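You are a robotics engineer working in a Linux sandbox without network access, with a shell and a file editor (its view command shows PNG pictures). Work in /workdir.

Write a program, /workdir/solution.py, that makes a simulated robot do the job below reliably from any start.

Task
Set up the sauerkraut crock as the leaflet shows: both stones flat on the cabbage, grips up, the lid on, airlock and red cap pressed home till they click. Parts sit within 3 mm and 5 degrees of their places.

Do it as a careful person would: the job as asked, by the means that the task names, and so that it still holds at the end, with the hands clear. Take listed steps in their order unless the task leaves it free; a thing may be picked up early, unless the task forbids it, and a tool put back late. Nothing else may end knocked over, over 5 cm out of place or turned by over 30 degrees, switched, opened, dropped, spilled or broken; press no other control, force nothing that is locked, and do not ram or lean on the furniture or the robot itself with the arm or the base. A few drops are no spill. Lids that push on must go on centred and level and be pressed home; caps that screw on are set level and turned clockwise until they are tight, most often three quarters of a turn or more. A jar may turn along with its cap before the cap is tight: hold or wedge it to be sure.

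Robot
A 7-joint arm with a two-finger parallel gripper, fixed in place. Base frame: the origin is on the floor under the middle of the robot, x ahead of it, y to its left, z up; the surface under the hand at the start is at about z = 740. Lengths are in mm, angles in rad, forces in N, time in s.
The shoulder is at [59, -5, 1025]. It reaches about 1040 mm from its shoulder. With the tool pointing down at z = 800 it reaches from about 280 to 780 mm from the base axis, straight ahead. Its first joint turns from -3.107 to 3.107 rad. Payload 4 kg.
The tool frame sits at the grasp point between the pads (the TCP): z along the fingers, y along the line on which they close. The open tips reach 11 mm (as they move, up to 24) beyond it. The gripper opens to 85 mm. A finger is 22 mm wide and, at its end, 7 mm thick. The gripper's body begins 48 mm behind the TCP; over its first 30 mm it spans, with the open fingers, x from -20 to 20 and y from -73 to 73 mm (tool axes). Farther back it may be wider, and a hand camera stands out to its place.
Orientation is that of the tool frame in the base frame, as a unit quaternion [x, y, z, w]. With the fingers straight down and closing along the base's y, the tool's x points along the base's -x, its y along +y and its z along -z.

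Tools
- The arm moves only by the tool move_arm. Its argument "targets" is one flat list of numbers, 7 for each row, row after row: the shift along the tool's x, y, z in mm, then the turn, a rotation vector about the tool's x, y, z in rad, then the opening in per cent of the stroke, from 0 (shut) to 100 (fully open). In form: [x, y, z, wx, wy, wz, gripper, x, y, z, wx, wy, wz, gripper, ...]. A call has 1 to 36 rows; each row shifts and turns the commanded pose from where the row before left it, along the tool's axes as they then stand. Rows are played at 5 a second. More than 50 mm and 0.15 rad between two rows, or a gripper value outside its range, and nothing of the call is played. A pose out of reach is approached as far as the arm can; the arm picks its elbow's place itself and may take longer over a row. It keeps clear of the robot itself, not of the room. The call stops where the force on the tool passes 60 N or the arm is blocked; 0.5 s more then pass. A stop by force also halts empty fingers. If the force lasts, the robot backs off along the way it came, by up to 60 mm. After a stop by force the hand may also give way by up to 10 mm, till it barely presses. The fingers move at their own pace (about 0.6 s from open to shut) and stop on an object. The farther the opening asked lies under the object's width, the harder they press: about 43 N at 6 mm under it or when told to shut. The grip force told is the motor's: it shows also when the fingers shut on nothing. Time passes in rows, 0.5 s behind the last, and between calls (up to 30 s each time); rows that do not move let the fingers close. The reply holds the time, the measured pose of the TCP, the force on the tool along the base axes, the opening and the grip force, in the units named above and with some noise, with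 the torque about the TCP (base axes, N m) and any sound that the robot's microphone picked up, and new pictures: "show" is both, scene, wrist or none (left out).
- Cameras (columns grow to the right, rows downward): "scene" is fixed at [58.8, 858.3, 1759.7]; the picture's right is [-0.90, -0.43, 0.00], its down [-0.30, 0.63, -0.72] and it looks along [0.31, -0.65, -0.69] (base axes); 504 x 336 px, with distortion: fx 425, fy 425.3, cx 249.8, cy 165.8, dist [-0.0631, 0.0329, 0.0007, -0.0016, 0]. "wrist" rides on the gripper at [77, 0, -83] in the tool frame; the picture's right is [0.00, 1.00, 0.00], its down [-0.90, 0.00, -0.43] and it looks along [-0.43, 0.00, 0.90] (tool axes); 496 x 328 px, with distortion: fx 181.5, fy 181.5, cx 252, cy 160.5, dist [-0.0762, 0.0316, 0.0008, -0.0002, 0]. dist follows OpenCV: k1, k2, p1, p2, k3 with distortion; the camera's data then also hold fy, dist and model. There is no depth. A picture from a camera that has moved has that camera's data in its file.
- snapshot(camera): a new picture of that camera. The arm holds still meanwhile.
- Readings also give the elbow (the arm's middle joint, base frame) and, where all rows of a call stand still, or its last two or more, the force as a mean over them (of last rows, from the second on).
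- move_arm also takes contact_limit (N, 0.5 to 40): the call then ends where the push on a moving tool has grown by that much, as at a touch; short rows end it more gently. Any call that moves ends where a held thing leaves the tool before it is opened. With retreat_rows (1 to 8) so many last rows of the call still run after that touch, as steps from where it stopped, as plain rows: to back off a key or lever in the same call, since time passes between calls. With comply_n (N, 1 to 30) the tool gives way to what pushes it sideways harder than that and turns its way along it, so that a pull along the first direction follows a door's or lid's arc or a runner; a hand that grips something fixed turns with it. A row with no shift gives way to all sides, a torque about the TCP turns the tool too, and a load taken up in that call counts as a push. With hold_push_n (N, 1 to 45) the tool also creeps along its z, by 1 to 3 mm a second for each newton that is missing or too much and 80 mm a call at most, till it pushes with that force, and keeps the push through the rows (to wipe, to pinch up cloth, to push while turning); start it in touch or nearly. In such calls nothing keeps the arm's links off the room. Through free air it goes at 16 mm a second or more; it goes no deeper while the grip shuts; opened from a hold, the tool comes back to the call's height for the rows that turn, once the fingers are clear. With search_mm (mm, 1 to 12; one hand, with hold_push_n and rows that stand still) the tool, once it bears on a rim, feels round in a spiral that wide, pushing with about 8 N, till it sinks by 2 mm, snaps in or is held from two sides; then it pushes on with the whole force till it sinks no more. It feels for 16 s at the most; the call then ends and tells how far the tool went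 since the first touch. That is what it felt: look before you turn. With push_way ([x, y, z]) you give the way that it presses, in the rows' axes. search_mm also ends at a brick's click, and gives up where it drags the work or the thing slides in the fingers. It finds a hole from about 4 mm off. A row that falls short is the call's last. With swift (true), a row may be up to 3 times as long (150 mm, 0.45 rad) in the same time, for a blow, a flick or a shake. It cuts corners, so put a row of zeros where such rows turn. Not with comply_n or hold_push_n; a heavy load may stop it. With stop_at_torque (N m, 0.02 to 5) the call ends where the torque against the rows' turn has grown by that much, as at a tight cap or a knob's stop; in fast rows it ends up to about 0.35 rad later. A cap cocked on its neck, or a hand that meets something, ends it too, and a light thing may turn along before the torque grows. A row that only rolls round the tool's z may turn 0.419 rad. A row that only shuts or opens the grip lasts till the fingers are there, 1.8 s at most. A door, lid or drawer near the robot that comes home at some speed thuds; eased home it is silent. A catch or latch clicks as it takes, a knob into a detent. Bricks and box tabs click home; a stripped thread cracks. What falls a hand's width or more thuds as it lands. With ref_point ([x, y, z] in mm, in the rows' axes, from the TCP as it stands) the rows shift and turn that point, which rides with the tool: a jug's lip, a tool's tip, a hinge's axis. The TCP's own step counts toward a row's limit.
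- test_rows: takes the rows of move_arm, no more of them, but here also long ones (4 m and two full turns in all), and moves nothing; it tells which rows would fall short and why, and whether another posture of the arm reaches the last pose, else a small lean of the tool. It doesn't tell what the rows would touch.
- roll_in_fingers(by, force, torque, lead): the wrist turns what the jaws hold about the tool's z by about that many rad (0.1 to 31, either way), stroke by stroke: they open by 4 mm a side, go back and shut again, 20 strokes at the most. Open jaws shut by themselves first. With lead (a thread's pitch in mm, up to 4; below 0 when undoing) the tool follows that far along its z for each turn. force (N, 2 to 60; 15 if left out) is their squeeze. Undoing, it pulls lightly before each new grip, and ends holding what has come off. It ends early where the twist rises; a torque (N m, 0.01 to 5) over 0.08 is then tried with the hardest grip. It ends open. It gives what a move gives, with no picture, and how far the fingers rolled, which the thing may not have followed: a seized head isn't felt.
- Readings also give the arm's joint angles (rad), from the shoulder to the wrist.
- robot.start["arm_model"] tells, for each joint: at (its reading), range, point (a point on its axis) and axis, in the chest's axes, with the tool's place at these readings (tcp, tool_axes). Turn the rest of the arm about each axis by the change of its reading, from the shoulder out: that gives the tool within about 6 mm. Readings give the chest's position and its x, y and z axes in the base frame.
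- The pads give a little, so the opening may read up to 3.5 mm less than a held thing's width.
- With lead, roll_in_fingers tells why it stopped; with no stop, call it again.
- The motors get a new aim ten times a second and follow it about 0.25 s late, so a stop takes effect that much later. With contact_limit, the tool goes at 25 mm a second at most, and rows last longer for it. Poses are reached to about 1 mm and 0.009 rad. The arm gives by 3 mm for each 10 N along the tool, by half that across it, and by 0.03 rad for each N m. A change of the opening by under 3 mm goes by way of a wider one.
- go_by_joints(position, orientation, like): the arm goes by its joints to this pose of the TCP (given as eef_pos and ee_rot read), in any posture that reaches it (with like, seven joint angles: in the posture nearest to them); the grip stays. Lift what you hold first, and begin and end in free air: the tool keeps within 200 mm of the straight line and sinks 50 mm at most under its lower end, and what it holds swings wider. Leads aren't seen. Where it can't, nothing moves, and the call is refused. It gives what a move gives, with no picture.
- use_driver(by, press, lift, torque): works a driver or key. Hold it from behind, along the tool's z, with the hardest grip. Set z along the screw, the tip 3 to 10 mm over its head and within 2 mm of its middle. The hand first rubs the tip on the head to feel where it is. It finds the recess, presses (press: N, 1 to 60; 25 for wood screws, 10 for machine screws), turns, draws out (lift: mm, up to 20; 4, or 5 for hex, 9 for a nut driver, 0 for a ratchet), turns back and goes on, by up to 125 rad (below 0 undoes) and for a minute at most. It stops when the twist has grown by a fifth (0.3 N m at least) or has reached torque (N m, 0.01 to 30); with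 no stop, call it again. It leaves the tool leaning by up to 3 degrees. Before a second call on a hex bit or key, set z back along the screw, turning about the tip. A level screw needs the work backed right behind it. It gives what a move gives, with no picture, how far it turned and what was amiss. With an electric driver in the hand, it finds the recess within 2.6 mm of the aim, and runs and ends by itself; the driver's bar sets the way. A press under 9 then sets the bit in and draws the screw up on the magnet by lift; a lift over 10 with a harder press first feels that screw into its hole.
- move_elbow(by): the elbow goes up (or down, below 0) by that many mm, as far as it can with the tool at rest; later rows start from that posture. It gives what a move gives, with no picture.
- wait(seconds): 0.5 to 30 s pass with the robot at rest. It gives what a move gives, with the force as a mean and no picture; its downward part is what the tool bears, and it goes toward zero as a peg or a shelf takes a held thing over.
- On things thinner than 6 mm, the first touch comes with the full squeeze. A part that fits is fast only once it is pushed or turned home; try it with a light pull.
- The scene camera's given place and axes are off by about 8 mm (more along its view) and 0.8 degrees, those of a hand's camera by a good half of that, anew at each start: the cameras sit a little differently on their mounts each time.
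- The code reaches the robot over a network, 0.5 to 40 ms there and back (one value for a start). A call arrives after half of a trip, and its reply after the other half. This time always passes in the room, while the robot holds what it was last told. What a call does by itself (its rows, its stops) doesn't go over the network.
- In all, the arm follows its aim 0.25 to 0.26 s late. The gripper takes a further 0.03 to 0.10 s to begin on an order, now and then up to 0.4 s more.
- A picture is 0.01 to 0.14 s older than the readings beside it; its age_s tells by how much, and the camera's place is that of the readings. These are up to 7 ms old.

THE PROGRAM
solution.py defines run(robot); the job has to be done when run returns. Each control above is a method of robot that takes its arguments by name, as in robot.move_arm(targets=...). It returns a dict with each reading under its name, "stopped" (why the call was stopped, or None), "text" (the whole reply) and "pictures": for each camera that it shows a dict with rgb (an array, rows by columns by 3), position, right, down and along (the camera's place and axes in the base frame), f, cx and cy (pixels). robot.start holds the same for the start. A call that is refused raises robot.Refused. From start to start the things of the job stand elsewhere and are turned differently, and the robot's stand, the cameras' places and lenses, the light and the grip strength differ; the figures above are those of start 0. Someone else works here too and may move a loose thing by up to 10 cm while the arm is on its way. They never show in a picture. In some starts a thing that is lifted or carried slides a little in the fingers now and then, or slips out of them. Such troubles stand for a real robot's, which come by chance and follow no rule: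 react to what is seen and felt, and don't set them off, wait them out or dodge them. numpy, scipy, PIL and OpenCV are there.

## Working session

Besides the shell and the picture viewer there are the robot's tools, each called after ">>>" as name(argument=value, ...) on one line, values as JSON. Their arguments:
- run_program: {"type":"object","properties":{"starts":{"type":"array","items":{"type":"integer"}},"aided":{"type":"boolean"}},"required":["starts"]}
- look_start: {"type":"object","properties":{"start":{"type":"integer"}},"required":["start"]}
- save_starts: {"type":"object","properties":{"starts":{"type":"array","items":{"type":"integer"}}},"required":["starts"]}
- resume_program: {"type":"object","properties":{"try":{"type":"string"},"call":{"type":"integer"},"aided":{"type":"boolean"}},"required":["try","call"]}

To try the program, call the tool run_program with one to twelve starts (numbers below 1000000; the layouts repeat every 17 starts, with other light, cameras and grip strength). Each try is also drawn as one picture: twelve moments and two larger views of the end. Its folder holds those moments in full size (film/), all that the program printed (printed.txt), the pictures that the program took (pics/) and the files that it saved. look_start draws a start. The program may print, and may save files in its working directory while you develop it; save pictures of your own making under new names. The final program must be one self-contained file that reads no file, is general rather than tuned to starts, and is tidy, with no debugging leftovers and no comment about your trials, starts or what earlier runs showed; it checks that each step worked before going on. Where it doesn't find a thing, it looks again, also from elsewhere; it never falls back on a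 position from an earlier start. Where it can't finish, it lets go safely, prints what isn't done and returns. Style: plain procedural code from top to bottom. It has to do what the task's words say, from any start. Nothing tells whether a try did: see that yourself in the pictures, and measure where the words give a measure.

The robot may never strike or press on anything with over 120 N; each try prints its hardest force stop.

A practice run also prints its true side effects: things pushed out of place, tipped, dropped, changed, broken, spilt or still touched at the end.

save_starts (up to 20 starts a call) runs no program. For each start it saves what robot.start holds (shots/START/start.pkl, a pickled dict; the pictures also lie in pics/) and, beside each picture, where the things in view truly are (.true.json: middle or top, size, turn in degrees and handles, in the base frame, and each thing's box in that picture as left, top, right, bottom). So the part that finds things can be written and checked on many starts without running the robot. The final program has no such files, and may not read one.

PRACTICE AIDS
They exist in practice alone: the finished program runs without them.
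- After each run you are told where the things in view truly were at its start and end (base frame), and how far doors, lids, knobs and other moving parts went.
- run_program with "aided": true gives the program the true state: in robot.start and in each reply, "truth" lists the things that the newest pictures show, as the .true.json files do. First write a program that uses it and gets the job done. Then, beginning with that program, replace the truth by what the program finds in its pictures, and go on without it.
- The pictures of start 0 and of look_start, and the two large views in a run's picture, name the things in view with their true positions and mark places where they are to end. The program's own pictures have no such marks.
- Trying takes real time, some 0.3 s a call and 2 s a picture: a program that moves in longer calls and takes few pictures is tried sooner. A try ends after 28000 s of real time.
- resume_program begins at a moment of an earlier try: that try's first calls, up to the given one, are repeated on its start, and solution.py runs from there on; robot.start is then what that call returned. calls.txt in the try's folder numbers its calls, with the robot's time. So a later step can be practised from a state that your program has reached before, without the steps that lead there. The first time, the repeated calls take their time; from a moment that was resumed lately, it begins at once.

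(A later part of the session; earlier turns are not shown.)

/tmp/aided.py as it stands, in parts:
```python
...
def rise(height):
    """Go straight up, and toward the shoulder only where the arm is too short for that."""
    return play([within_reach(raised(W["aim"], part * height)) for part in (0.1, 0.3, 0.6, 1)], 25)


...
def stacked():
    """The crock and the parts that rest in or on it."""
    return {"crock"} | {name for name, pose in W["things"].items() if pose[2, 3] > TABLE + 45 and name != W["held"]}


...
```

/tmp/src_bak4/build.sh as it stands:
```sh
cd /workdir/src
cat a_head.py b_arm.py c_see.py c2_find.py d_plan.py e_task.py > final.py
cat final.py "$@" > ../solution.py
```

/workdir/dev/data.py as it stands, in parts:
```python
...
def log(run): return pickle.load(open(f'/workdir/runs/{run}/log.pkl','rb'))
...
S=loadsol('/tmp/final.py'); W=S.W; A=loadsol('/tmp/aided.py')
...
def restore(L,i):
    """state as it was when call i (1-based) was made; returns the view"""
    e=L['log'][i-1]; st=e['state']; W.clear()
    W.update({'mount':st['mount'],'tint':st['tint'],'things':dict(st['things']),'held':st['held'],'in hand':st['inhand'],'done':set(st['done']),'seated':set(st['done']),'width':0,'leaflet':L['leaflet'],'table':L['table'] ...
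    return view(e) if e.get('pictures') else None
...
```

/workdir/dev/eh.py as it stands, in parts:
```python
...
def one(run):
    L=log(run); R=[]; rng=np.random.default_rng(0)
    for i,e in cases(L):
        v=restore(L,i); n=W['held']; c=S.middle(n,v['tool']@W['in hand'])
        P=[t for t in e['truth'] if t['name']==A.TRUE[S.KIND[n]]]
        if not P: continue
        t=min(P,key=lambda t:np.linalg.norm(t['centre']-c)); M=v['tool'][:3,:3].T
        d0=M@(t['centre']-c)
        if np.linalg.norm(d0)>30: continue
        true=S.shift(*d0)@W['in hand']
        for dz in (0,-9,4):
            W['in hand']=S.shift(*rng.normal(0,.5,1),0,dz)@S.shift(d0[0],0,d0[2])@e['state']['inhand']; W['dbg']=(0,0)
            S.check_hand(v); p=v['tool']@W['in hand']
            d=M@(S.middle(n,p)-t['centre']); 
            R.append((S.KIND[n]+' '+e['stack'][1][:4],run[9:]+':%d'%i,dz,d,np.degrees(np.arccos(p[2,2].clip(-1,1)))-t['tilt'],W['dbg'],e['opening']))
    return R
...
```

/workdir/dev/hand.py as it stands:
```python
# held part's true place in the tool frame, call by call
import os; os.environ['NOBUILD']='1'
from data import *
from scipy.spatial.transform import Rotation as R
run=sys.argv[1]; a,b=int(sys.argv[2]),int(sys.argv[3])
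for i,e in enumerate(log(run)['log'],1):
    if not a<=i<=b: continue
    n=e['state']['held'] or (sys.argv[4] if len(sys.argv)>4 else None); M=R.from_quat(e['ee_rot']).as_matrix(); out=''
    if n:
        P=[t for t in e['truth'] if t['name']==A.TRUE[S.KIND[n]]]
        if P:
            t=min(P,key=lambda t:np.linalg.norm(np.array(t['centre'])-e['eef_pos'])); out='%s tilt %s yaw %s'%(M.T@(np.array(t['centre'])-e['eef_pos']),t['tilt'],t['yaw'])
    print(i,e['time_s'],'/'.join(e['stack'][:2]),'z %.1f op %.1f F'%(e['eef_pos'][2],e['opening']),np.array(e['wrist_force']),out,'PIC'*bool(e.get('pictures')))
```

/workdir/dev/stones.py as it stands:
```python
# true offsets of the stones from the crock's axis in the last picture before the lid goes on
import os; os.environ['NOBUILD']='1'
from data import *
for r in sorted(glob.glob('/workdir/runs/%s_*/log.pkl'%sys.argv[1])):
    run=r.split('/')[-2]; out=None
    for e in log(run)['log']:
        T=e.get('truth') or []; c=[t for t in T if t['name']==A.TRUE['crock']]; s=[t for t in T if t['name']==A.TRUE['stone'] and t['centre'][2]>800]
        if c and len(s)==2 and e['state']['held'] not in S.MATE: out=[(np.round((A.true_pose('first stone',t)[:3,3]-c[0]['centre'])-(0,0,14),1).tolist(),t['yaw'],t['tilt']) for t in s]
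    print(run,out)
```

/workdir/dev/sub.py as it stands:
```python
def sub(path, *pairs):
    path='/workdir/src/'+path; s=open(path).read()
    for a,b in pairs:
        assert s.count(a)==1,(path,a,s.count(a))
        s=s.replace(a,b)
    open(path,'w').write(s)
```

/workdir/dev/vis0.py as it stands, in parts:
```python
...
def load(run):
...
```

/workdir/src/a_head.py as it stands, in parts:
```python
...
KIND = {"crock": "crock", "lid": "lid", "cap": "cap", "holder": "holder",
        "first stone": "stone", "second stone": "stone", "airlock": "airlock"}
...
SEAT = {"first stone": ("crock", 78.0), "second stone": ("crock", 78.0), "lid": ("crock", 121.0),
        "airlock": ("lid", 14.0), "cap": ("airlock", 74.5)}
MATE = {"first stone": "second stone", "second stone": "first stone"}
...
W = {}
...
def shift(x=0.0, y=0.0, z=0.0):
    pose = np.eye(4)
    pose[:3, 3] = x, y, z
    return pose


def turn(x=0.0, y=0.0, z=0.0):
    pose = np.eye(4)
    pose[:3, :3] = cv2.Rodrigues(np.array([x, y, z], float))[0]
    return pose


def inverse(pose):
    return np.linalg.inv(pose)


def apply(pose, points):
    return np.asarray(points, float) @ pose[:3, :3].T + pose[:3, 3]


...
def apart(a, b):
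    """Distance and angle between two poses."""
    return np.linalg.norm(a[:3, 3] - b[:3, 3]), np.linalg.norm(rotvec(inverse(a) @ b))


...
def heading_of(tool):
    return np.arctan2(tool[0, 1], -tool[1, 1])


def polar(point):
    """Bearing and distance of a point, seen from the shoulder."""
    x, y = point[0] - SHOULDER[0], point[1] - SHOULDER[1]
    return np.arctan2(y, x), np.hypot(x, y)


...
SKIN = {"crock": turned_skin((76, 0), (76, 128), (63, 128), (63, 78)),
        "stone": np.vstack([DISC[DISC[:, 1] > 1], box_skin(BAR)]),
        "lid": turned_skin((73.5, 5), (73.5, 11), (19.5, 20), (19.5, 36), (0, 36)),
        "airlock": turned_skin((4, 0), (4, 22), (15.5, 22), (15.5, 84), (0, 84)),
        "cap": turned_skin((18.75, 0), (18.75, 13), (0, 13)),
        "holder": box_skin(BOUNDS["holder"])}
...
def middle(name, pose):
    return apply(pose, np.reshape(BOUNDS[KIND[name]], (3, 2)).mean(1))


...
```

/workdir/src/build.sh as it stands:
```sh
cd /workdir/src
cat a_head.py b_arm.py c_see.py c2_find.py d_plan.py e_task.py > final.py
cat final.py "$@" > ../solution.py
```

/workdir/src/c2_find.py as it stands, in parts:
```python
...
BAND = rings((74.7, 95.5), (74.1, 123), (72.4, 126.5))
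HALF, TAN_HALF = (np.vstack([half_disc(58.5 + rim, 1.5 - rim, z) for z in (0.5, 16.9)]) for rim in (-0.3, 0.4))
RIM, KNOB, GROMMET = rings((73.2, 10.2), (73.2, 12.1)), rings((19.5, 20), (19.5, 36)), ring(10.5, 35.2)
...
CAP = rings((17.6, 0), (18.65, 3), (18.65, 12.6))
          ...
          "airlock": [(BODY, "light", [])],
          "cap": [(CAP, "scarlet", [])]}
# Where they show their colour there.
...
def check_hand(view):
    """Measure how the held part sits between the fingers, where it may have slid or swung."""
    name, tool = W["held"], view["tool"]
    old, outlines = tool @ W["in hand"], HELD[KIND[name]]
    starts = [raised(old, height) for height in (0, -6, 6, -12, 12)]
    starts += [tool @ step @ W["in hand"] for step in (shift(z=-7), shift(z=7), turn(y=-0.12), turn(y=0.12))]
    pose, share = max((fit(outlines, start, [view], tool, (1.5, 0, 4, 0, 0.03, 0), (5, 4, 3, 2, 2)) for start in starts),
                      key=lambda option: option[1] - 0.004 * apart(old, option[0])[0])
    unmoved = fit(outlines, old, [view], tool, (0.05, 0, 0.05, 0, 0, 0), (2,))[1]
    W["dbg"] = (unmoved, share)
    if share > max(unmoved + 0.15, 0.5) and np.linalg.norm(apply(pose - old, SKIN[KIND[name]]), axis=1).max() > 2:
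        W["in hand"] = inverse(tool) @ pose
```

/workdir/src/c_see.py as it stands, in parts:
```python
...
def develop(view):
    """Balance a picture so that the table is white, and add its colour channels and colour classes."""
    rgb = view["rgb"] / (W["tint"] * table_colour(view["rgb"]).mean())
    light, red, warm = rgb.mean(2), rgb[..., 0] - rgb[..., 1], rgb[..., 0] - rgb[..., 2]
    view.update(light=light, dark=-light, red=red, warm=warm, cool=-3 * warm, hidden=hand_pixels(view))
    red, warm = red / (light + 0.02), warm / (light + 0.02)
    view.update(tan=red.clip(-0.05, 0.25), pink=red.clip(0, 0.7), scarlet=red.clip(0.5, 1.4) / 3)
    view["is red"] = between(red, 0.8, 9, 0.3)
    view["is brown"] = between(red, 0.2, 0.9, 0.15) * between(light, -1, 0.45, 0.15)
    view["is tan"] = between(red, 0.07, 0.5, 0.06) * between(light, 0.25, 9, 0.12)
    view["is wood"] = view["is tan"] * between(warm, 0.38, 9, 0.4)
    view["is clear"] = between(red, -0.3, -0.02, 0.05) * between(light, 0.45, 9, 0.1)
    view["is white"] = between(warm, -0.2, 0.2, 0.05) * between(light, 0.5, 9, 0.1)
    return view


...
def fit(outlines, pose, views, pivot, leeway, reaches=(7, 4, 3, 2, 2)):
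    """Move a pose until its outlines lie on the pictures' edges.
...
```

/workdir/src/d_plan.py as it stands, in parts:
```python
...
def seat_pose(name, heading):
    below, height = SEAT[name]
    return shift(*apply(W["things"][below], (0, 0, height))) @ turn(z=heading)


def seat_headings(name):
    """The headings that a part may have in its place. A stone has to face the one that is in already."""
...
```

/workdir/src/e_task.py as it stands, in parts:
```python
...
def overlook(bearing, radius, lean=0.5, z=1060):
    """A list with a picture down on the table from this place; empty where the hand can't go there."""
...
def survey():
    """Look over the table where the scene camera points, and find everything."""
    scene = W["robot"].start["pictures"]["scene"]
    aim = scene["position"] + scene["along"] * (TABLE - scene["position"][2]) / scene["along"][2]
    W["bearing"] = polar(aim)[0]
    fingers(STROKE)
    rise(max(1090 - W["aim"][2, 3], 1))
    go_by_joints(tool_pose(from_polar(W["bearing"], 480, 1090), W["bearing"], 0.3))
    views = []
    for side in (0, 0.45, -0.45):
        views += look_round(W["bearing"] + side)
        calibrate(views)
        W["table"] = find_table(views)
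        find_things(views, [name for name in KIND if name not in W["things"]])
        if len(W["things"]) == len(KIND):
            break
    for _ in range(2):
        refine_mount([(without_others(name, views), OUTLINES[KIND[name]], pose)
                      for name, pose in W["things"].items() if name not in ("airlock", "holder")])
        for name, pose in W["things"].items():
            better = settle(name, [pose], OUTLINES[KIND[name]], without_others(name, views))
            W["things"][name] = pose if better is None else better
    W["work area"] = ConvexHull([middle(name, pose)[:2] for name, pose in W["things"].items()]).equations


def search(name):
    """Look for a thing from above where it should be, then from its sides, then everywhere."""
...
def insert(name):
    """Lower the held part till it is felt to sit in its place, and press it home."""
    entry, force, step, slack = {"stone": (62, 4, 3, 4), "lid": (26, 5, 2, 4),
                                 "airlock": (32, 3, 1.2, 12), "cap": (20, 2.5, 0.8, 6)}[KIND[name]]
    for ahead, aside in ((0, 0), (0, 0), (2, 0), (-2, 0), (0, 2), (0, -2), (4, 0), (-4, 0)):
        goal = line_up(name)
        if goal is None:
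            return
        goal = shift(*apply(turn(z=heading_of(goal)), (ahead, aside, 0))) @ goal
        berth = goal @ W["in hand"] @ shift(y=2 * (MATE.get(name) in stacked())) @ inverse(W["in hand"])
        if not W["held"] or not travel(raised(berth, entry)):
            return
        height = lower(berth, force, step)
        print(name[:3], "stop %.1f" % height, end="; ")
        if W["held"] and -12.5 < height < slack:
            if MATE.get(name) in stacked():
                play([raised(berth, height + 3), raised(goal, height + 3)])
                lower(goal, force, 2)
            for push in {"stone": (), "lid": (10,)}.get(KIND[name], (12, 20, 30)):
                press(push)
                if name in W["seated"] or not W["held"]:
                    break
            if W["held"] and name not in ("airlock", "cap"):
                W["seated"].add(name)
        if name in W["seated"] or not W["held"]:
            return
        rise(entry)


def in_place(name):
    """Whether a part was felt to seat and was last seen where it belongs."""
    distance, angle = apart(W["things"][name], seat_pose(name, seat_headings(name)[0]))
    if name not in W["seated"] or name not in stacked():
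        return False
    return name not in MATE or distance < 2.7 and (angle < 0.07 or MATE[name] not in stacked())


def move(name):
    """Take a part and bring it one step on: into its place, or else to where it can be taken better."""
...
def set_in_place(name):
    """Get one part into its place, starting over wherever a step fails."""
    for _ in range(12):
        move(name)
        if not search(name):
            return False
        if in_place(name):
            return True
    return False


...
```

View /workdir/viz/a.png

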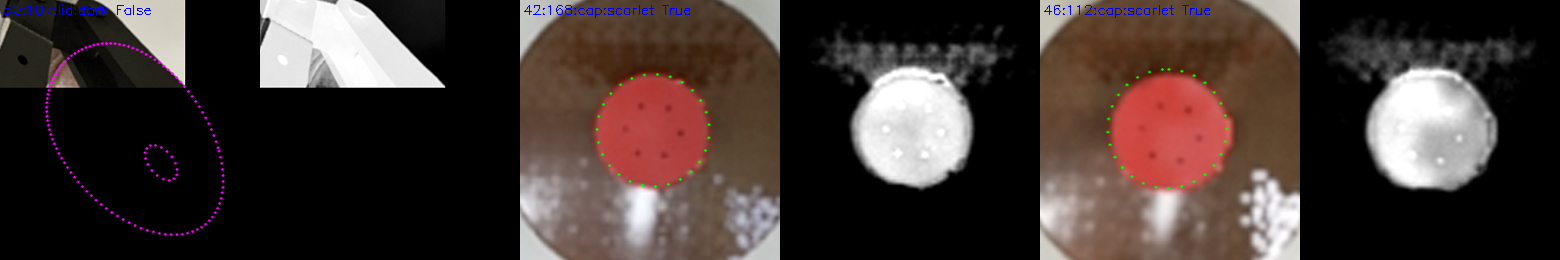

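```bash
cd /workdir/dev; python - <<'EOF'
from sub import sub
sub('c2_find.py',('for rim in (-0.3, 0.4))','for rim in (-0.2, 0.4))'),('"cap": [(CAP, "scarlet", [])]','"cap": [(CAP, "red", [])]'),
('''    pose, share = max((fit(outlines, start, [view], tool, (1.5, 0, 4, 0, 0.03, 0), (5, 4, 3, 2, 2)) for start in starts),
''','''    pivot, leeway = shift(*tool[:3, 3]) @ turn(z=heading_of(tool)), (0.25 if name in MATE else 1.5, 0.2, 4, 0, 0.03, 0)
    pose, share = max((fit(outlines, start, [view], pivot, leeway, (5, 4, 3, 2, 2)) for start in starts),
'''),
('(0.05, 0, 0.05, 0, 0, 0), (2,))','(0.1, 0.1, 0.1, 0, 0, 0), (2,))'),
('''        W["in hand"] = inverse(tool) @ pose
''','''        W["in hand"] = shift(y=(inverse(tool) @ (old - pose))[1, 3]) @ inverse(tool) @ pose
'''))
sub('c_see.py',(', pink=red.clip(0, 0.7), scarlet=red.clip(0.5, 1.4) / 3)',', pink=red.clip(0, 0.7))'))
sub('e_task.py',('"stone": (62, 4, 3, 4)','"stone": (62, 4, 3, 9)'))
s=open('eh.py').read()
s=s.replace("S.shift(*rng.normal(0,.5,1),0,dz)@S.shift(d0[0],0,d0[2])@e['state']['inhand']","S.shift(*rng.normal(0,.5,1),0,0)@S.shift(*(M@(0,0,-dz)))@S.shift(d0[0],0,d0[2])@e['state']['inhand']@S.shift(y=-.6*(n in S.MATE and run<'021' and e['opening']<30))")
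s=s.replace("v=restore(L,i); n=W['held'];","v=restore(L,i); n=W['held']; W['mount']=pickle.load(open('/tmp/mount_%s.pkl'%run,'rb'))[1] if run<'021' else W['mount'];").replace("e['stack'][1][:4]","''")
open('eh.py','w').write(s)
EOF
python eh.py | cut -c1-250; python ev.py cap | grep check | cut -c1-200
```

```text
airlock       0 n 16 mean [-0.4 -0.1  0.2 -0.2] sd [0.8 0.5 0.5 1.2] share min 0.55 med 0.73 BAD 2 [('33:87', 0, [2.0, -2.0], [0.48, 0.77]), ('50:101', 0, [-3.0, 4.0], [0.45, 0.68])]
airlock       1 n 30 mean [-0.4 -0.1  0.4  0.4] sd [0.8 0.4 0.8 1.3] share min 0.51 med 0.71 BAD 6 [('31:165', -9, [-5.0, 4.0], [0.25, 0.54]), ('32:194', -9, [1.0, -5.0], [0.14, 0.58]), ('33:87', -9, [2.0, -2.0], [0.25, 0.77])]
cap           0 n 47 mean [   0.1   -0.     0.1 -132.4] sd [ 0.5  0.5  0.3 78.4] share min 0.83 med 0.98 BAD 0 
cap           1 n 94 mean [   0.3   -0.     0.3 -131.5] sd [ 0.6  0.5  0.8 78. ] share min 0.81 med 0.98 BAD 0 
lid           0 n 11 mean [ 0.3 -0.   0.1  0.2] sd [0.6 0.4 0.2 0.1] share min 0.69 med 0.80 BAD 0 
lid           1 n 22 mean [ 0.2 -0.  -0.1  0.8] sd [0.3 0.4 0.6 0.8] share min 0.69 med 0.79 BAD 0 
stone         0 n 56 mean [ 0.1 -0.   0.  -0.4] sd [0.4 0.5 0.3 2.1] share min 0.75 med 0.95 BAD 1 [('26:46', 0, [-3.0, 4.0], [0.31, 0.62])]
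stone         1 n109 mean [ 0.1 -0.   0.1  0.1] sd [0.5 0.5 0.6 1.7] share min 0.74 med 0.94 BAD 5 [('26:46', -9, [-3.0, 4.0], [0.25, 0.63]), ('26:46', 4, [-3.0, 4.0], [0.4, 0.61]), ('26:56', 4, [-1.0, 4.0], [0.71, 0.79])]
cap check         n  4 mean [ 0.4 -0.5  0. ] sd [0.9 0.9 0. ] min score 0.55 share 0.98 BAD 0 
```

```bash
cd /workdir; sed -n '121,128p' runs/019_start33/calls.txt | cut -c1-170; cat > dev/resume.py <<'EOF'
# resume.py RUN CALL : writes src/shim_resume.py, which takes the program's state at that call in place of the survey
import os; os.environ['NOBUILD']='1'
from data import *
import base64,zlib
L=log(sys.argv[1]); i=int(sys.argv[2]); st=L['log'][i]['state']; sc=L['start']['pictures']['scene']
first=[e['state']['things'] for e in L['log'] if 'survey' not in e['stack']][0]
from scipy.spatial import ConvexHull
m='/tmp/mount_%s.pkl'%sys.argv[1]
D={'things':st['things'],'mount':pickle.load(open(m,'rb'))[1] if os.path.exists(m) else st['mount'],'tint':st['tint'],'leaflet':L['leaflet'],'table':L['table'],'split':st['split'],'seated':set(st['done']),
   'bearing':S.polar(sc['position']+sc['along']*(740-sc['position'][2])/sc['along'][2])[0],'work area':ConvexHull([S.middle(n,p)[:2] for n,p in first.items()]).equations,'asked':st['asked']}
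open('/workdir/src/shim_resume.py','w').write('''
import base64, zlib
def survey():
    W.update(pickle.loads(zlib.decompress(base64.b64decode(%r))))
    name = [n for n in SEAT if n not in W['seated']][0]
    rise(30); search(name)
def choose_split(): pass
_set = set_in_place
def set_in_place(name): return name in W['seated'] or _set(name)
'''%base64.b64encode(zlib.compress(pickle.dumps(D))).decode())
print(D['seated'],{n:S.middle(n,p).round().tolist() for n,p in D['things'].items()})
EOF
python dev/resume.py 019_start33 134; sed -n '134,136p' runs/019_start33/calls.txt | cut -c1-170; python dev/hand.py 019_start33 124 136 cap | cut -c1-120; sh src/build.sh shim_log.py shim_check.py shim_resume.py; python -c "import solution"
```

```text
121 267.0 s move_arm
122 268.6 s move_arm
123 271.5 s move_arm
124 272.7 s move_arm
125 274.4 s move_arm
126 275.4 s move_arm
127 278.8 s move_arm
128 279.6 s move_arm
{'lid', 'second stone', 'airlock', 'first stone'} {'crock': [473.0, -172.0, 804.0], 'lid': [474.0, -173.0, 879.0], 'cap': [844.0, -134.0, 746.0], 'holder': [601.0, 197.0, 756.0], 'first stone': [475.0, -142.0, 836.0], 'second stone': [473.0, -203.0, 836.0], 'airlock': [474.0, -173.0, 917.0]}
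134 288.1 s move_arm
135 288.9 s move_arm
136 290.6 s move_arm
124 272.7 fingers/let_go z 992.5 op 63.8 F [0.  0.2 0.3] [-61.  -38.6 240.2] tilt 180 yaw 175.0 
125 274.4 play/rise z 1061.6 op 63.8 F [-0.9  1.9 -0.2] [-76.3 -38.9 308.2] tilt 180 yaw 175.0 
126 275.4 fingers/approach z 1061.9 op 63.8 F [-0.6  0.9  0.9] [-76.3 -39.1 308.6] tilt 180 yaw 175.0 
127 278.8 play/travel z 836.4 op 63.8 F [-0.2  0.3  0.9] [ -5.6 -38.4  94.1] tilt 180 yaw 175.0 
128 279.6 look/approach z 836.4 op 63.8 F [-0.1 -0.9  0.6] [ -5.6 -38.2  94.2] tilt 180 yaw 175.0 PIC
129 280.5 fingers/approach z 836.5 op 63.8 F [-0.6  0.2  0.1] [ -5.6 -38.2  94.3] tilt 180 yaw 175.0 
130 281.8 play/travel z 836.5 op 63.8 F [-0.1  0.4  0.4] [-25.5   0.6  87. ] tilt 180 yaw 175.0 
131 282.6 look/approach z 837.0 op 63.8 F [-0.7  0.1  0.8] [-25.4   0.3  87.6] tilt 180 yaw 175.0 PIC
132 283.5 play/approach z 822.5 op 63.8 F [-0.2 -0.7 -0.1] [-20.3  -0.7  74. ] tilt 180 yaw 175.0 
133 284.8 play/approach z 822.1 op 63.8 F [ 0.  -0.4  0.7] [-20.1  -0.5  73.7] tilt 180 yaw 175.0 
134 288.1 play/feel z 765.2 op 63.8 F [ 0.4 -0.1  0.6] [ 1.2  0.2 20.9] tilt 180 yaw 175.0 
135 288.9 look/approach z 765.4 op 63.8 F [-0.6  0.1  0. ] [ 1.2  0.3 21.1] tilt 180 yaw 175.0 PIC
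136 290.6 fingers/pick z 765.4 op 37.8 F [-0.5 -0.1 -0.4] [ 1.5  0.2 20.1] tilt 180 yaw 175.0 
```

>>> resume_program(try="019_start33", call=131, aided=true)

```text
start 33: the program ran to its end; ended at 451 s after 80 calls; force stops 0; side effects: none; picture: runs/021_start33/film.png
truly, at the start (base frame, mm): stoneware crock middle [473.0, -172.0, 804.0], turned 72.0 degrees; weighting stone middle [664.0, -190.0, 758.0], turned -72.0 degrees; weighting stone middle [643.0, -420.0, 758.0], turned 132.0 degrees; crock lid middle [698.0, 54.0, 758.0], turned -93.0 degrees; airlock middle [664.0, 211.0, 756.0], turned -4.0 degrees; red airlock cap middle [815.0, -166.0, 746.0], turned 45.0 degrees; airlock holder middle [600.0, 195.0, 756.0], turned -90.0 degrees
truly, at the end (base frame, mm): stoneware crock middle [473.0, -172.0, 804.0], turned 72.0 degrees; crock lid middle [474.0, -172.0, 879.0], turned -108.0 degrees; airlock middle [474.0, -172.0, 917.0], turned 152.0 degrees; red airlock cap middle [474.0, -172.0, 956.0], turned -34.0 degrees; airlock holder middle [600.0, 195.0, 756.0], turned -90.0 degrees
  ! 17 315.7 ['play', 'travel', 'overlook', 'search'] [] stopped in row 2: the held thing left the tool; the commanded pose is now the measured one [693.1 -81.4 818. ] 0.0
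cap stop 0.7; END done ['airlock', 'cap', 'first stone', 'lid', 'second stone'] t 450.9 calls 80 pics 13 cpu 5
```

```bash
cd /workdir; python dev/hand.py 021_start33 9 62 cap | cut -c1-125; python - <<'EOF'
import os; os.environ['NOBUILD']='1'
import sys; sys.path.insert(0,'/workdir/dev')
from data import *
L=log('021_start33')['log']
for i in (15,16,17,18): print(i,L[i-1]['stack'],L[i-1]['eef_pos'],L[i-1]['state']['held'],L[i-1]['state']['asked'])
EOF
```

```text
9 297.7 look/approach z 835.4 op 63.9 F [0.  0.2 0.6] [-24.3  -0.6  86.3] tilt 180 yaw 175.0 PIC
10 298.7 play/approach z 821.2 op 63.9 F [-0.4  0.  -0.3] [-19.2  -0.5  73. ] tilt 180 yaw 175.0 
11 302.1 play/feel z 765.1 op 63.9 F [-0.1 -0.4  0.2] [ 1.6  0.4 20.8] tilt 180 yaw 175.0 
12 302.8 look/approach z 765.8 op 63.9 F [-0.3 -0.3 -0.3] [ 1.2  0.4 21.5] tilt 180 yaw 175.0 PIC
13 304.2 fingers/grasp z 765.9 op 37.5 F [-0.8 -0.8 -0.2] [ 1.5  0.4 20.6] tilt 180 yaw 175.0 
14 305.9 play/rise z 835.5 op 37.5 F [-0.2  0.7  1. ] [ 1.  -0.5 21.1] tilt 180 yaw 175.0 
15 313.8 play/travel z 847.6 op 37.5 F [ 0.5 -0.3  0.1] [ 1.1 -0.3 21.2] tilt 180 yaw -102.0 
16 314.7 play/travel z 810.7 op 0.0 F [-0.8 -0.2  0.2] [-14.5  -1.2  62.5] tilt 180 yaw -117.0 
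17 315.7 play/travel z 818.0 op 0.0 F [ 1.1 -0.7  3.5] [-17.7  -2.6  70.2] tilt 180 yaw -117.0 
18 319.0 play/rise z 1076.1 op 0.0 F [ 0.   0.1 -0.6] [-106.3    0.8  312.6] tilt 180 yaw -117.0 
19 320.2 play/rise z 1076.5 op 0.0 F [ 0.1  0.8 -0.1] [-106.8    0.9  312.8] tilt 180 yaw -117.0 
20 322.8 go_by_joints/travel z 1077.2 op 0.0 F [ 0.2 -0.2  0.1] [-107.7    1.3  313.3] tilt 180 yaw -117.0 
21 326.5 play/travel z 1039.1 op 0.0 F [ 0.6  0.4 -1.2] [-117.1    0.7  270. ] tilt 180 yaw -117.0 
22 327.9 fingers/overlook z 1038.2 op 84.9 F [-0.9 -0.2 -0.7] [-116.9    0.3  269.1] tilt 180 yaw -117.0 
23 328.6 look/overlook z 1038.3 op 84.9 F [ 0.5  1.1 -0.1] [-116.9    0.3  269.2] tilt 180 yaw -117.0 PIC
24 330.7 fingers/approach z 1038.3 op 63.2 F [ 0.5  0.1 -0.5] [-116.9    0.3  269.2] tilt 180 yaw -117.0 
25 334.4 play/travel z 834.6 op 63.2 F [1.1 0.4 0.5] [-16.2  -1.4  87.1] tilt 180 yaw -117.0 
26 335.7 play/travel z 834.4 op 63.2 F [0.1 0.3 0. ] [-15.7  -1.   87. ] tilt 180 yaw -117.0 
27 336.4 look/approach z 834.4 op 63.2 F [-0.3  0.6  0.3] [-15.7  -0.9  87. ] tilt 180 yaw -117.0 PIC
28 337.4 play/approach z 820.3 op 63.2 F [-0.6  0.8  0.5] [-12.   -0.9  73.4] tilt 180 yaw -117.0 
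29 340.8 play/feel z 766.7 op 63.2 F [ 0.1 -0.3 -0.3] [ 0.   0.2 21.1] tilt 180 yaw -117.0 
30 341.5 look/approach z 767.1 op 63.2 F [-0.9  0.4 -0.4] [-0.2  0.5 21.5] tilt 180 yaw -117.0 PIC
31 342.5 fingers/grasp z 767.2 op 37.9 F [0.6 0.4 0.1] [-0.1  0.5 20.6] tilt 180 yaw -117.0 
32 344.2 play/rise z 836.4 op 37.9 F [-0.7  0.  -0.3] [-0.5  0.3 20.7] tilt 180 yaw -117.0 
33 347.8 play/travel z 812.2 op 37.9 F [-0.7 -0.2 -1.6] [ 0.   0.2 20.6] tilt 180 yaw -33.0 
34 348.5 look/hover z 812.8 op 37.9 F [-0.5 -0.6 -0.3] [-0.1 -0.2 21.2] tilt 180 yaw -34.0 PIC
35 349.5 play/set_down z 793.0 op 37.9 F [ 0.3 -0.3  0.5] [-0.5  0.3 21.3] tilt 180 yaw -33.0 
36 353.3 play/feel z 767.2 op 37.9 F [0.3 0.1 1.2] [ 0.  -0.3 20.6] tilt 180 yaw -33.0 
37 354.3 fingers/turn_cap_over z 767.1 op 49.3 F [-1.  -1.   0.1] [-0.1 -0.3 21.5] tilt 180 yaw -33.0 
38 359.6 play/turn_cap_over z 768.4 op 48.8 F [-0.2  0.9 -0.1] [-11.9   1.1  20.3] tilt 180 yaw -33.0 
39 360.8 play/feel z 764.6 op 48.8 F [ 0.3  0.1 -0.2] [-8.9  0.5 17.9] tilt 180 yaw -33.0 
40 362.2 fingers/grasp z 765.0 op 38.1 F [0.  0.2 2.7] [-8.5 -0.5 17.5] tilt 180 yaw -33.0 
41 366.7 play/turn_cap_over z 779.4 op 38.1 F [ 0.1  0.1 -0.5] [-8.8  0.1 17.8] tilt 90 yaw -7.0 
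42 367.9 play/turn_cap_over z 779.8 op 38.1 F [-0.8 -1.4 -0.4] [-8.3  0.4 17.9] tilt 90 yaw -7.0 
43 371.0 play/feel z 766.7 op 38.1 F [-0.2  0.1  1.3] [-9.   0.1 18.6] tilt 90 yaw -7.0 
44 371.9 fingers/turn_cap_over z 766.7 op 48.6 F [-0.2 -0.3  0.6] [-8.5  6.1 18.2] tilt 89 yaw -7.0 
45 377.3 play/turn_cap_over z 771.2 op 48.6 F [ 0.4 -0.4 -0.4] [ 3.8  3.8 22.3] tilt 87 yaw -6.0 
46 378.4 play/feel z 765.0 op 48.6 F [ 0.3  1.4 -0.2] [ 8.   5.2 17.8] tilt 87 yaw -6.0 
47 380.1 fingers/grasp z 764.5 op 38.0 F [0.4 0.  0.4] [ 8.3  0.  17.4] tilt 88 yaw -5.0 
48 384.1 play/turn_cap_over z 790.8 op 38.0 F [-0.2  0.7 -0.2] [ 8.1 -0.4 16.7] tilt 3 yaw -3.0 
49 388.5 play/feel z 765.5 op 38.0 F [-0.6 -0.5  0. ] [ 8.6  0.5 17.2] tilt 3 yaw -3.0 
50 389.5 fingers/let_go z 765.5 op 49.9 F [-0.5  0.4 -0.8] [ 8.6  0.4 18.5] tilt 0 yaw -3.0 
51 391.0 play/rise z 835.0 op 49.9 F [ 0.   0.7 -0.3] [56.3  0.1 69.1] tilt 0 yaw -3.0 
52 398.8 play/travel z 1039.6 op 49.9 F [-0.7  0.5 -1.1] [ -0.3  -1.  299.1] tilt 0 yaw -3.0 
53 400.1 play/travel z 1039.3 op 49.9 F [-0.2  0.3 -0.6] [-116.6   -0.6  270.5] tilt 0 yaw -3.0 
54 401.2 fingers/overlook z 1039.4 op 85.4 F [ 0.1 -0.1  0. ] [-117.4   -0.5  270.2] tilt 0 yaw -3.0 
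55 402.0 look/overlook z 1039.3 op 85.4 F [ 0.8 -0.4 -0.1] [-117.3   -0.5  270.1] tilt 0 yaw -3.0 PIC
56 404.1 fingers/approach z 1039.3 op 64.3 F [-0.4  0.5  0. ] [-117.3   -0.5  270.1] tilt 0 yaw -3.0 
57 407.9 play/travel z 836.1 op 64.3 F [0.  0.4 0.9] [-16.1   1.7  88.7] tilt 0 yaw -3.0 
58 409.1 play/travel z 836.4 op 64.3 F [-0.6  0.2  0.6] [-16.    1.8  89. ] tilt 0 yaw -3.0 
59 409.8 look/approach z 836.3 op 64.3 F [-0.7 -0.4  0.4] [-16.    1.9  88.9] tilt 0 yaw -3.0 PIC
60 410.7 play/approach z 821.0 op 64.3 F [-0.2 -0.3 -0.7] [-12.5   1.6  74. ] tilt 0 yaw -3.0 
61 411.9 play/approach z 820.9 op 64.3 F [0.2 0.6 0.2] [-12.    1.6  73.9] tilt 0 yaw -3.0 
62 415.2 play/feel z 763.4 op 64.3 F [ 0.1 -0.1 -0.1] [ 0.9  1.1 17.9] tilt 0 yaw -3.0 
15 ['play', 'travel', 'hover', 'set_down', 'turn_cap_over', 'move', 'set_in_place'] [692.3, -82.2, 847.6] cap 0.0
16 ['play', 'travel', 'hover', 'set_down', 'turn_cap_over', 'move', 'set_in_place'] [692.1, -81.7, 810.7] cap 0.0
17 ['play', 'travel', 'overlook', 'search', 'set_in_place', 'set_in_place', 'run'] [693.1, -81.4, 818.0] None 0.0
18 ['play', 'rise', 'travel', 'overlook', 'search', 'set_in_place', 'set_in_place'] [689.8, -80.3, 1076.1] None 0.0
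```

View /workdir/runs/021_start33/film.png

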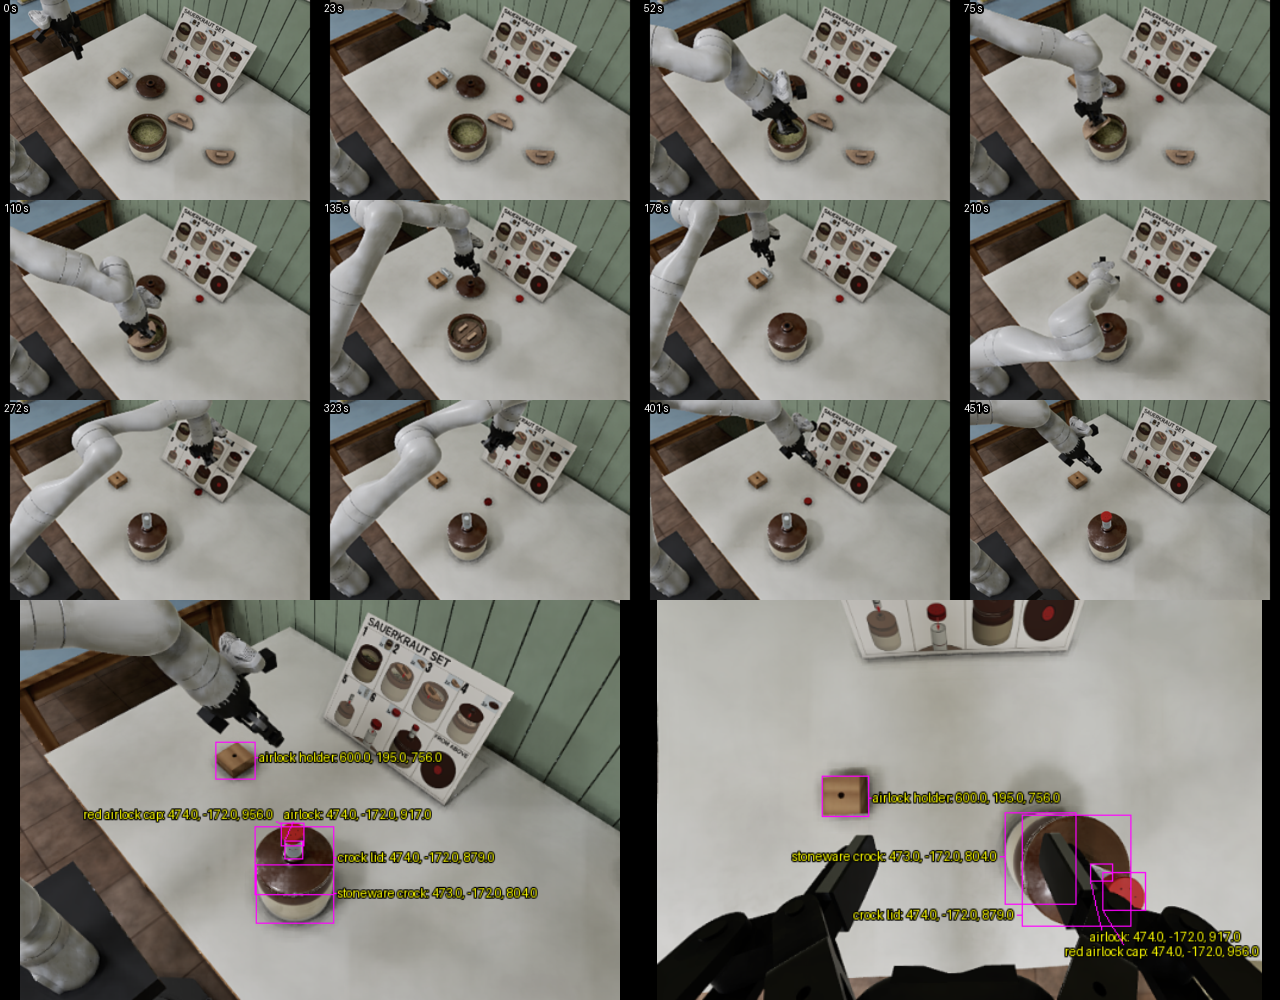

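```bash
cd /workdir
cat > dev/links.py <<'EOF'
import os; os.environ['NOBUILD']='1'
from data import *
from scipy.spatial.transform import Rotation as R
for r in sorted(glob.glob('/workdir/runs/0[1-9][0-9]_*/log.pkl')):
    run=r.split('/')[-2]
    if run[:3]<(sys.argv[1] if len(sys.argv)>1 else '018'): continue
    L=log(run); worst=(999,); low=(9999,); j3=0
    for i,e in enumerate(L['log'],1):
        th=e['state']['things']
        if 'crock' not in th: continue
        M=R.from_quat(e['ee_rot']).as_matrix(); w=np.array(e['eef_pos'])-S.HAND*M[:,2]; el=np.array(e['elbow'])
        seg=np.vstack([np.linspace(el,w,15),np.linspace(S.SHOULDER,el,15)])
        P=np.vstack([S.apply(p,S.SKIN[S.KIND[n]][::5]) for n,p in th.items() if n!=e['state']['held']]+[L['leaflet']])
        d=np.linalg.norm(seg[:,None]-P,axis=2).min()
        worst=min(worst,(d,i,e['stack'][2])); low=min(low,(el[2],i)); j3=max(j3,abs(e['joint angles'][2]))
    if worst[0]<150 or len(sys.argv)<2: print(run,'least link gap %.0f at %d %s'%worst,'lowest elbow %.0f at %d'%low,'j3 %.2f'%j3)
EOF
python dev/links.py
```

```text
018_start26 least link gap 159 at 178 approach lowest elbow 1151 at 159 j3 0.57
018_start27 least link gap 266 at 22 approach lowest elbow 1329 at 24 j3 0.76
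019_start28 least link gap 289 at 22 set_in_place lowest elbow 1308 at 103 j3 0.29
019_start29 least link gap 198 at 85 approach lowest elbow 1159 at 63 j3 0.85
019_start30 least link gap 216 at 88 approach lowest elbow 1128 at 68 j3 1.84
019_start31 least link gap 187 at 182 set_in_place lowest elbow 1163 at 114 j3 1.18
019_start32 least link gap 165 at 211 approach lowest elbow 1166 at 211 j3 0.72
019_start33 least link gap 99 at 98 pick lowest elbow 1167 at 134 j3 1.06
019_start34 least link gap 153 at 165 approach lowest elbow 1176 at 165 j3 1.23
019_start35 least link gap 233 at 26 approach lowest elbow 1245 at 26 j3 0.10
020_start39 least link gap 130 at 127 lower lowest elbow 1120 at 108 j3 1.06
020_start42 least link gap 121 at 128 pick lowest elbow 1135 at 128 j3 0.81
020_start46 least link gap 168 at 99 lower lowest elbow 1159 at 64 j3 0.88
020_start50 least link gap 97 at 113 pick lowest elbow 1169 at 112 j3 1.03
021_start33 least link gap 130 at 40 turn_cap_over lowest elbow 1106 at 47 j3 0.70
```

```bash
cd /workdir/dev; python - <<'EOF'
from sub import sub
sub('e_task.py',('''    for _ in range(12):
        move(name)
        if not search(name):
            return False
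        if in_place(name):
            return True
    return False
''','''    for attempt in range(14):
        if (attempt or name in W["seated"]) and not search(name):
            return False
        if in_place(name):
            return True
        move(name)
    return False
'''),
('''    distance, angle = apart(W["things"][name], seat_pose(name, seat_headings(name)[0]))
    if name not in W["seated"] or name not in stacked():
        return False
    return name not in MATE or distance < 2.7 and''','''    if name not in W["seated"] or name not in stacked():
        return False
    distance, angle = apart(W["things"][name], seat_pose(name, seat_headings(name)[0]))
    return name not in MATE or distance < 2.5 and'''),
('''    W["work area"] = ConvexHull([middle(name, pose)[:2] for name, pose in W["things"].items()]).equations
''',''),
('''    choose_split()
    for name in SEAT:
        if not set_in_place(name):
            print("Not done:", name)
            break
    overlook(W["bearing"], 480)
''','''    if {"crock", *MATE} <= set(W["things"]):
        places = [middle(name, pose)[:2] for name, pose in W["things"].items()]
        W["work area"] = ConvexHull(places, qhull_options="QJ").equations
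        choose_split()
        # One stone can nudge the other, so both are looked at again before the lid hides them.
        for name in (*MATE, *SEAT):
            if name not in W["things"] or not set_in_place(name):
                break
    overlook(W["bearing"], 480)
    undone = [name for name in SEAT if not in_place(name)]
    print("Not in place: " + ", ".join(undone) if undone else "The crock is set up.")
'''))
s=open('resume.py').read().replace("    rise(30); search(name)\n","    rise(30); search(name)\n")
EOF
cat t6.py; cd ..; sh src/build.sh shim_log.py shim_check.py; python -c "import solution"
```

```text
# plan every layout with the truth
from data import *
from t3 import things
import time,sys
def desc(g):
    if not g: return 'NONE'
    t=g['like']@g['pose']
    return '%d/%d/%d/%d%s'%(np.degrees(S.wrap(S.heading_of(t)-S.polar(t[:3,3])[0])),np.degrees(np.arccos(-t[2,2].clip(-1,1)))+.5,g['width'],g['opening']-g['width'],'D' if 'detour' in g else '')
def one(run):
    V,P=begin(run); T=things(V); W['things']=dict(T); W['table']=S.find_table(V); t0=time.time()
    W['leaflet']=S.find_leaflet(S.without_others('lid',V))
    W['work area']=A.W['work area']; W['in hand']=np.eye(4)
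    S.choose_split(); out=''
    for n in S.SEAT:
        for _ in range(3):
            pr=S.direct_grip(n,W['things'][n])[0]
            g=S.choose_grip(n); out+=' %s %s(%.1f)'%(n[:2],desc(g),pr)
            if not g or 'detour' not in g: break
            W['things'][n]=g['detour']
        W['things'][n]=S.seat_pose(n,S.seat_headings(n)[0]); W['done'].add(n)
    return run[9:]+out+' %.0fs'%(time.time()-t0)
if __name__=='__main__':
    from multiprocessing import Pool
    cv2.setNumThreads(1)
    for o in Pool(2).map(one,[r for r in SURVEYS+NEW if len(sys.argv)<2 or r[9:] in sys.argv],1): print(o)
```

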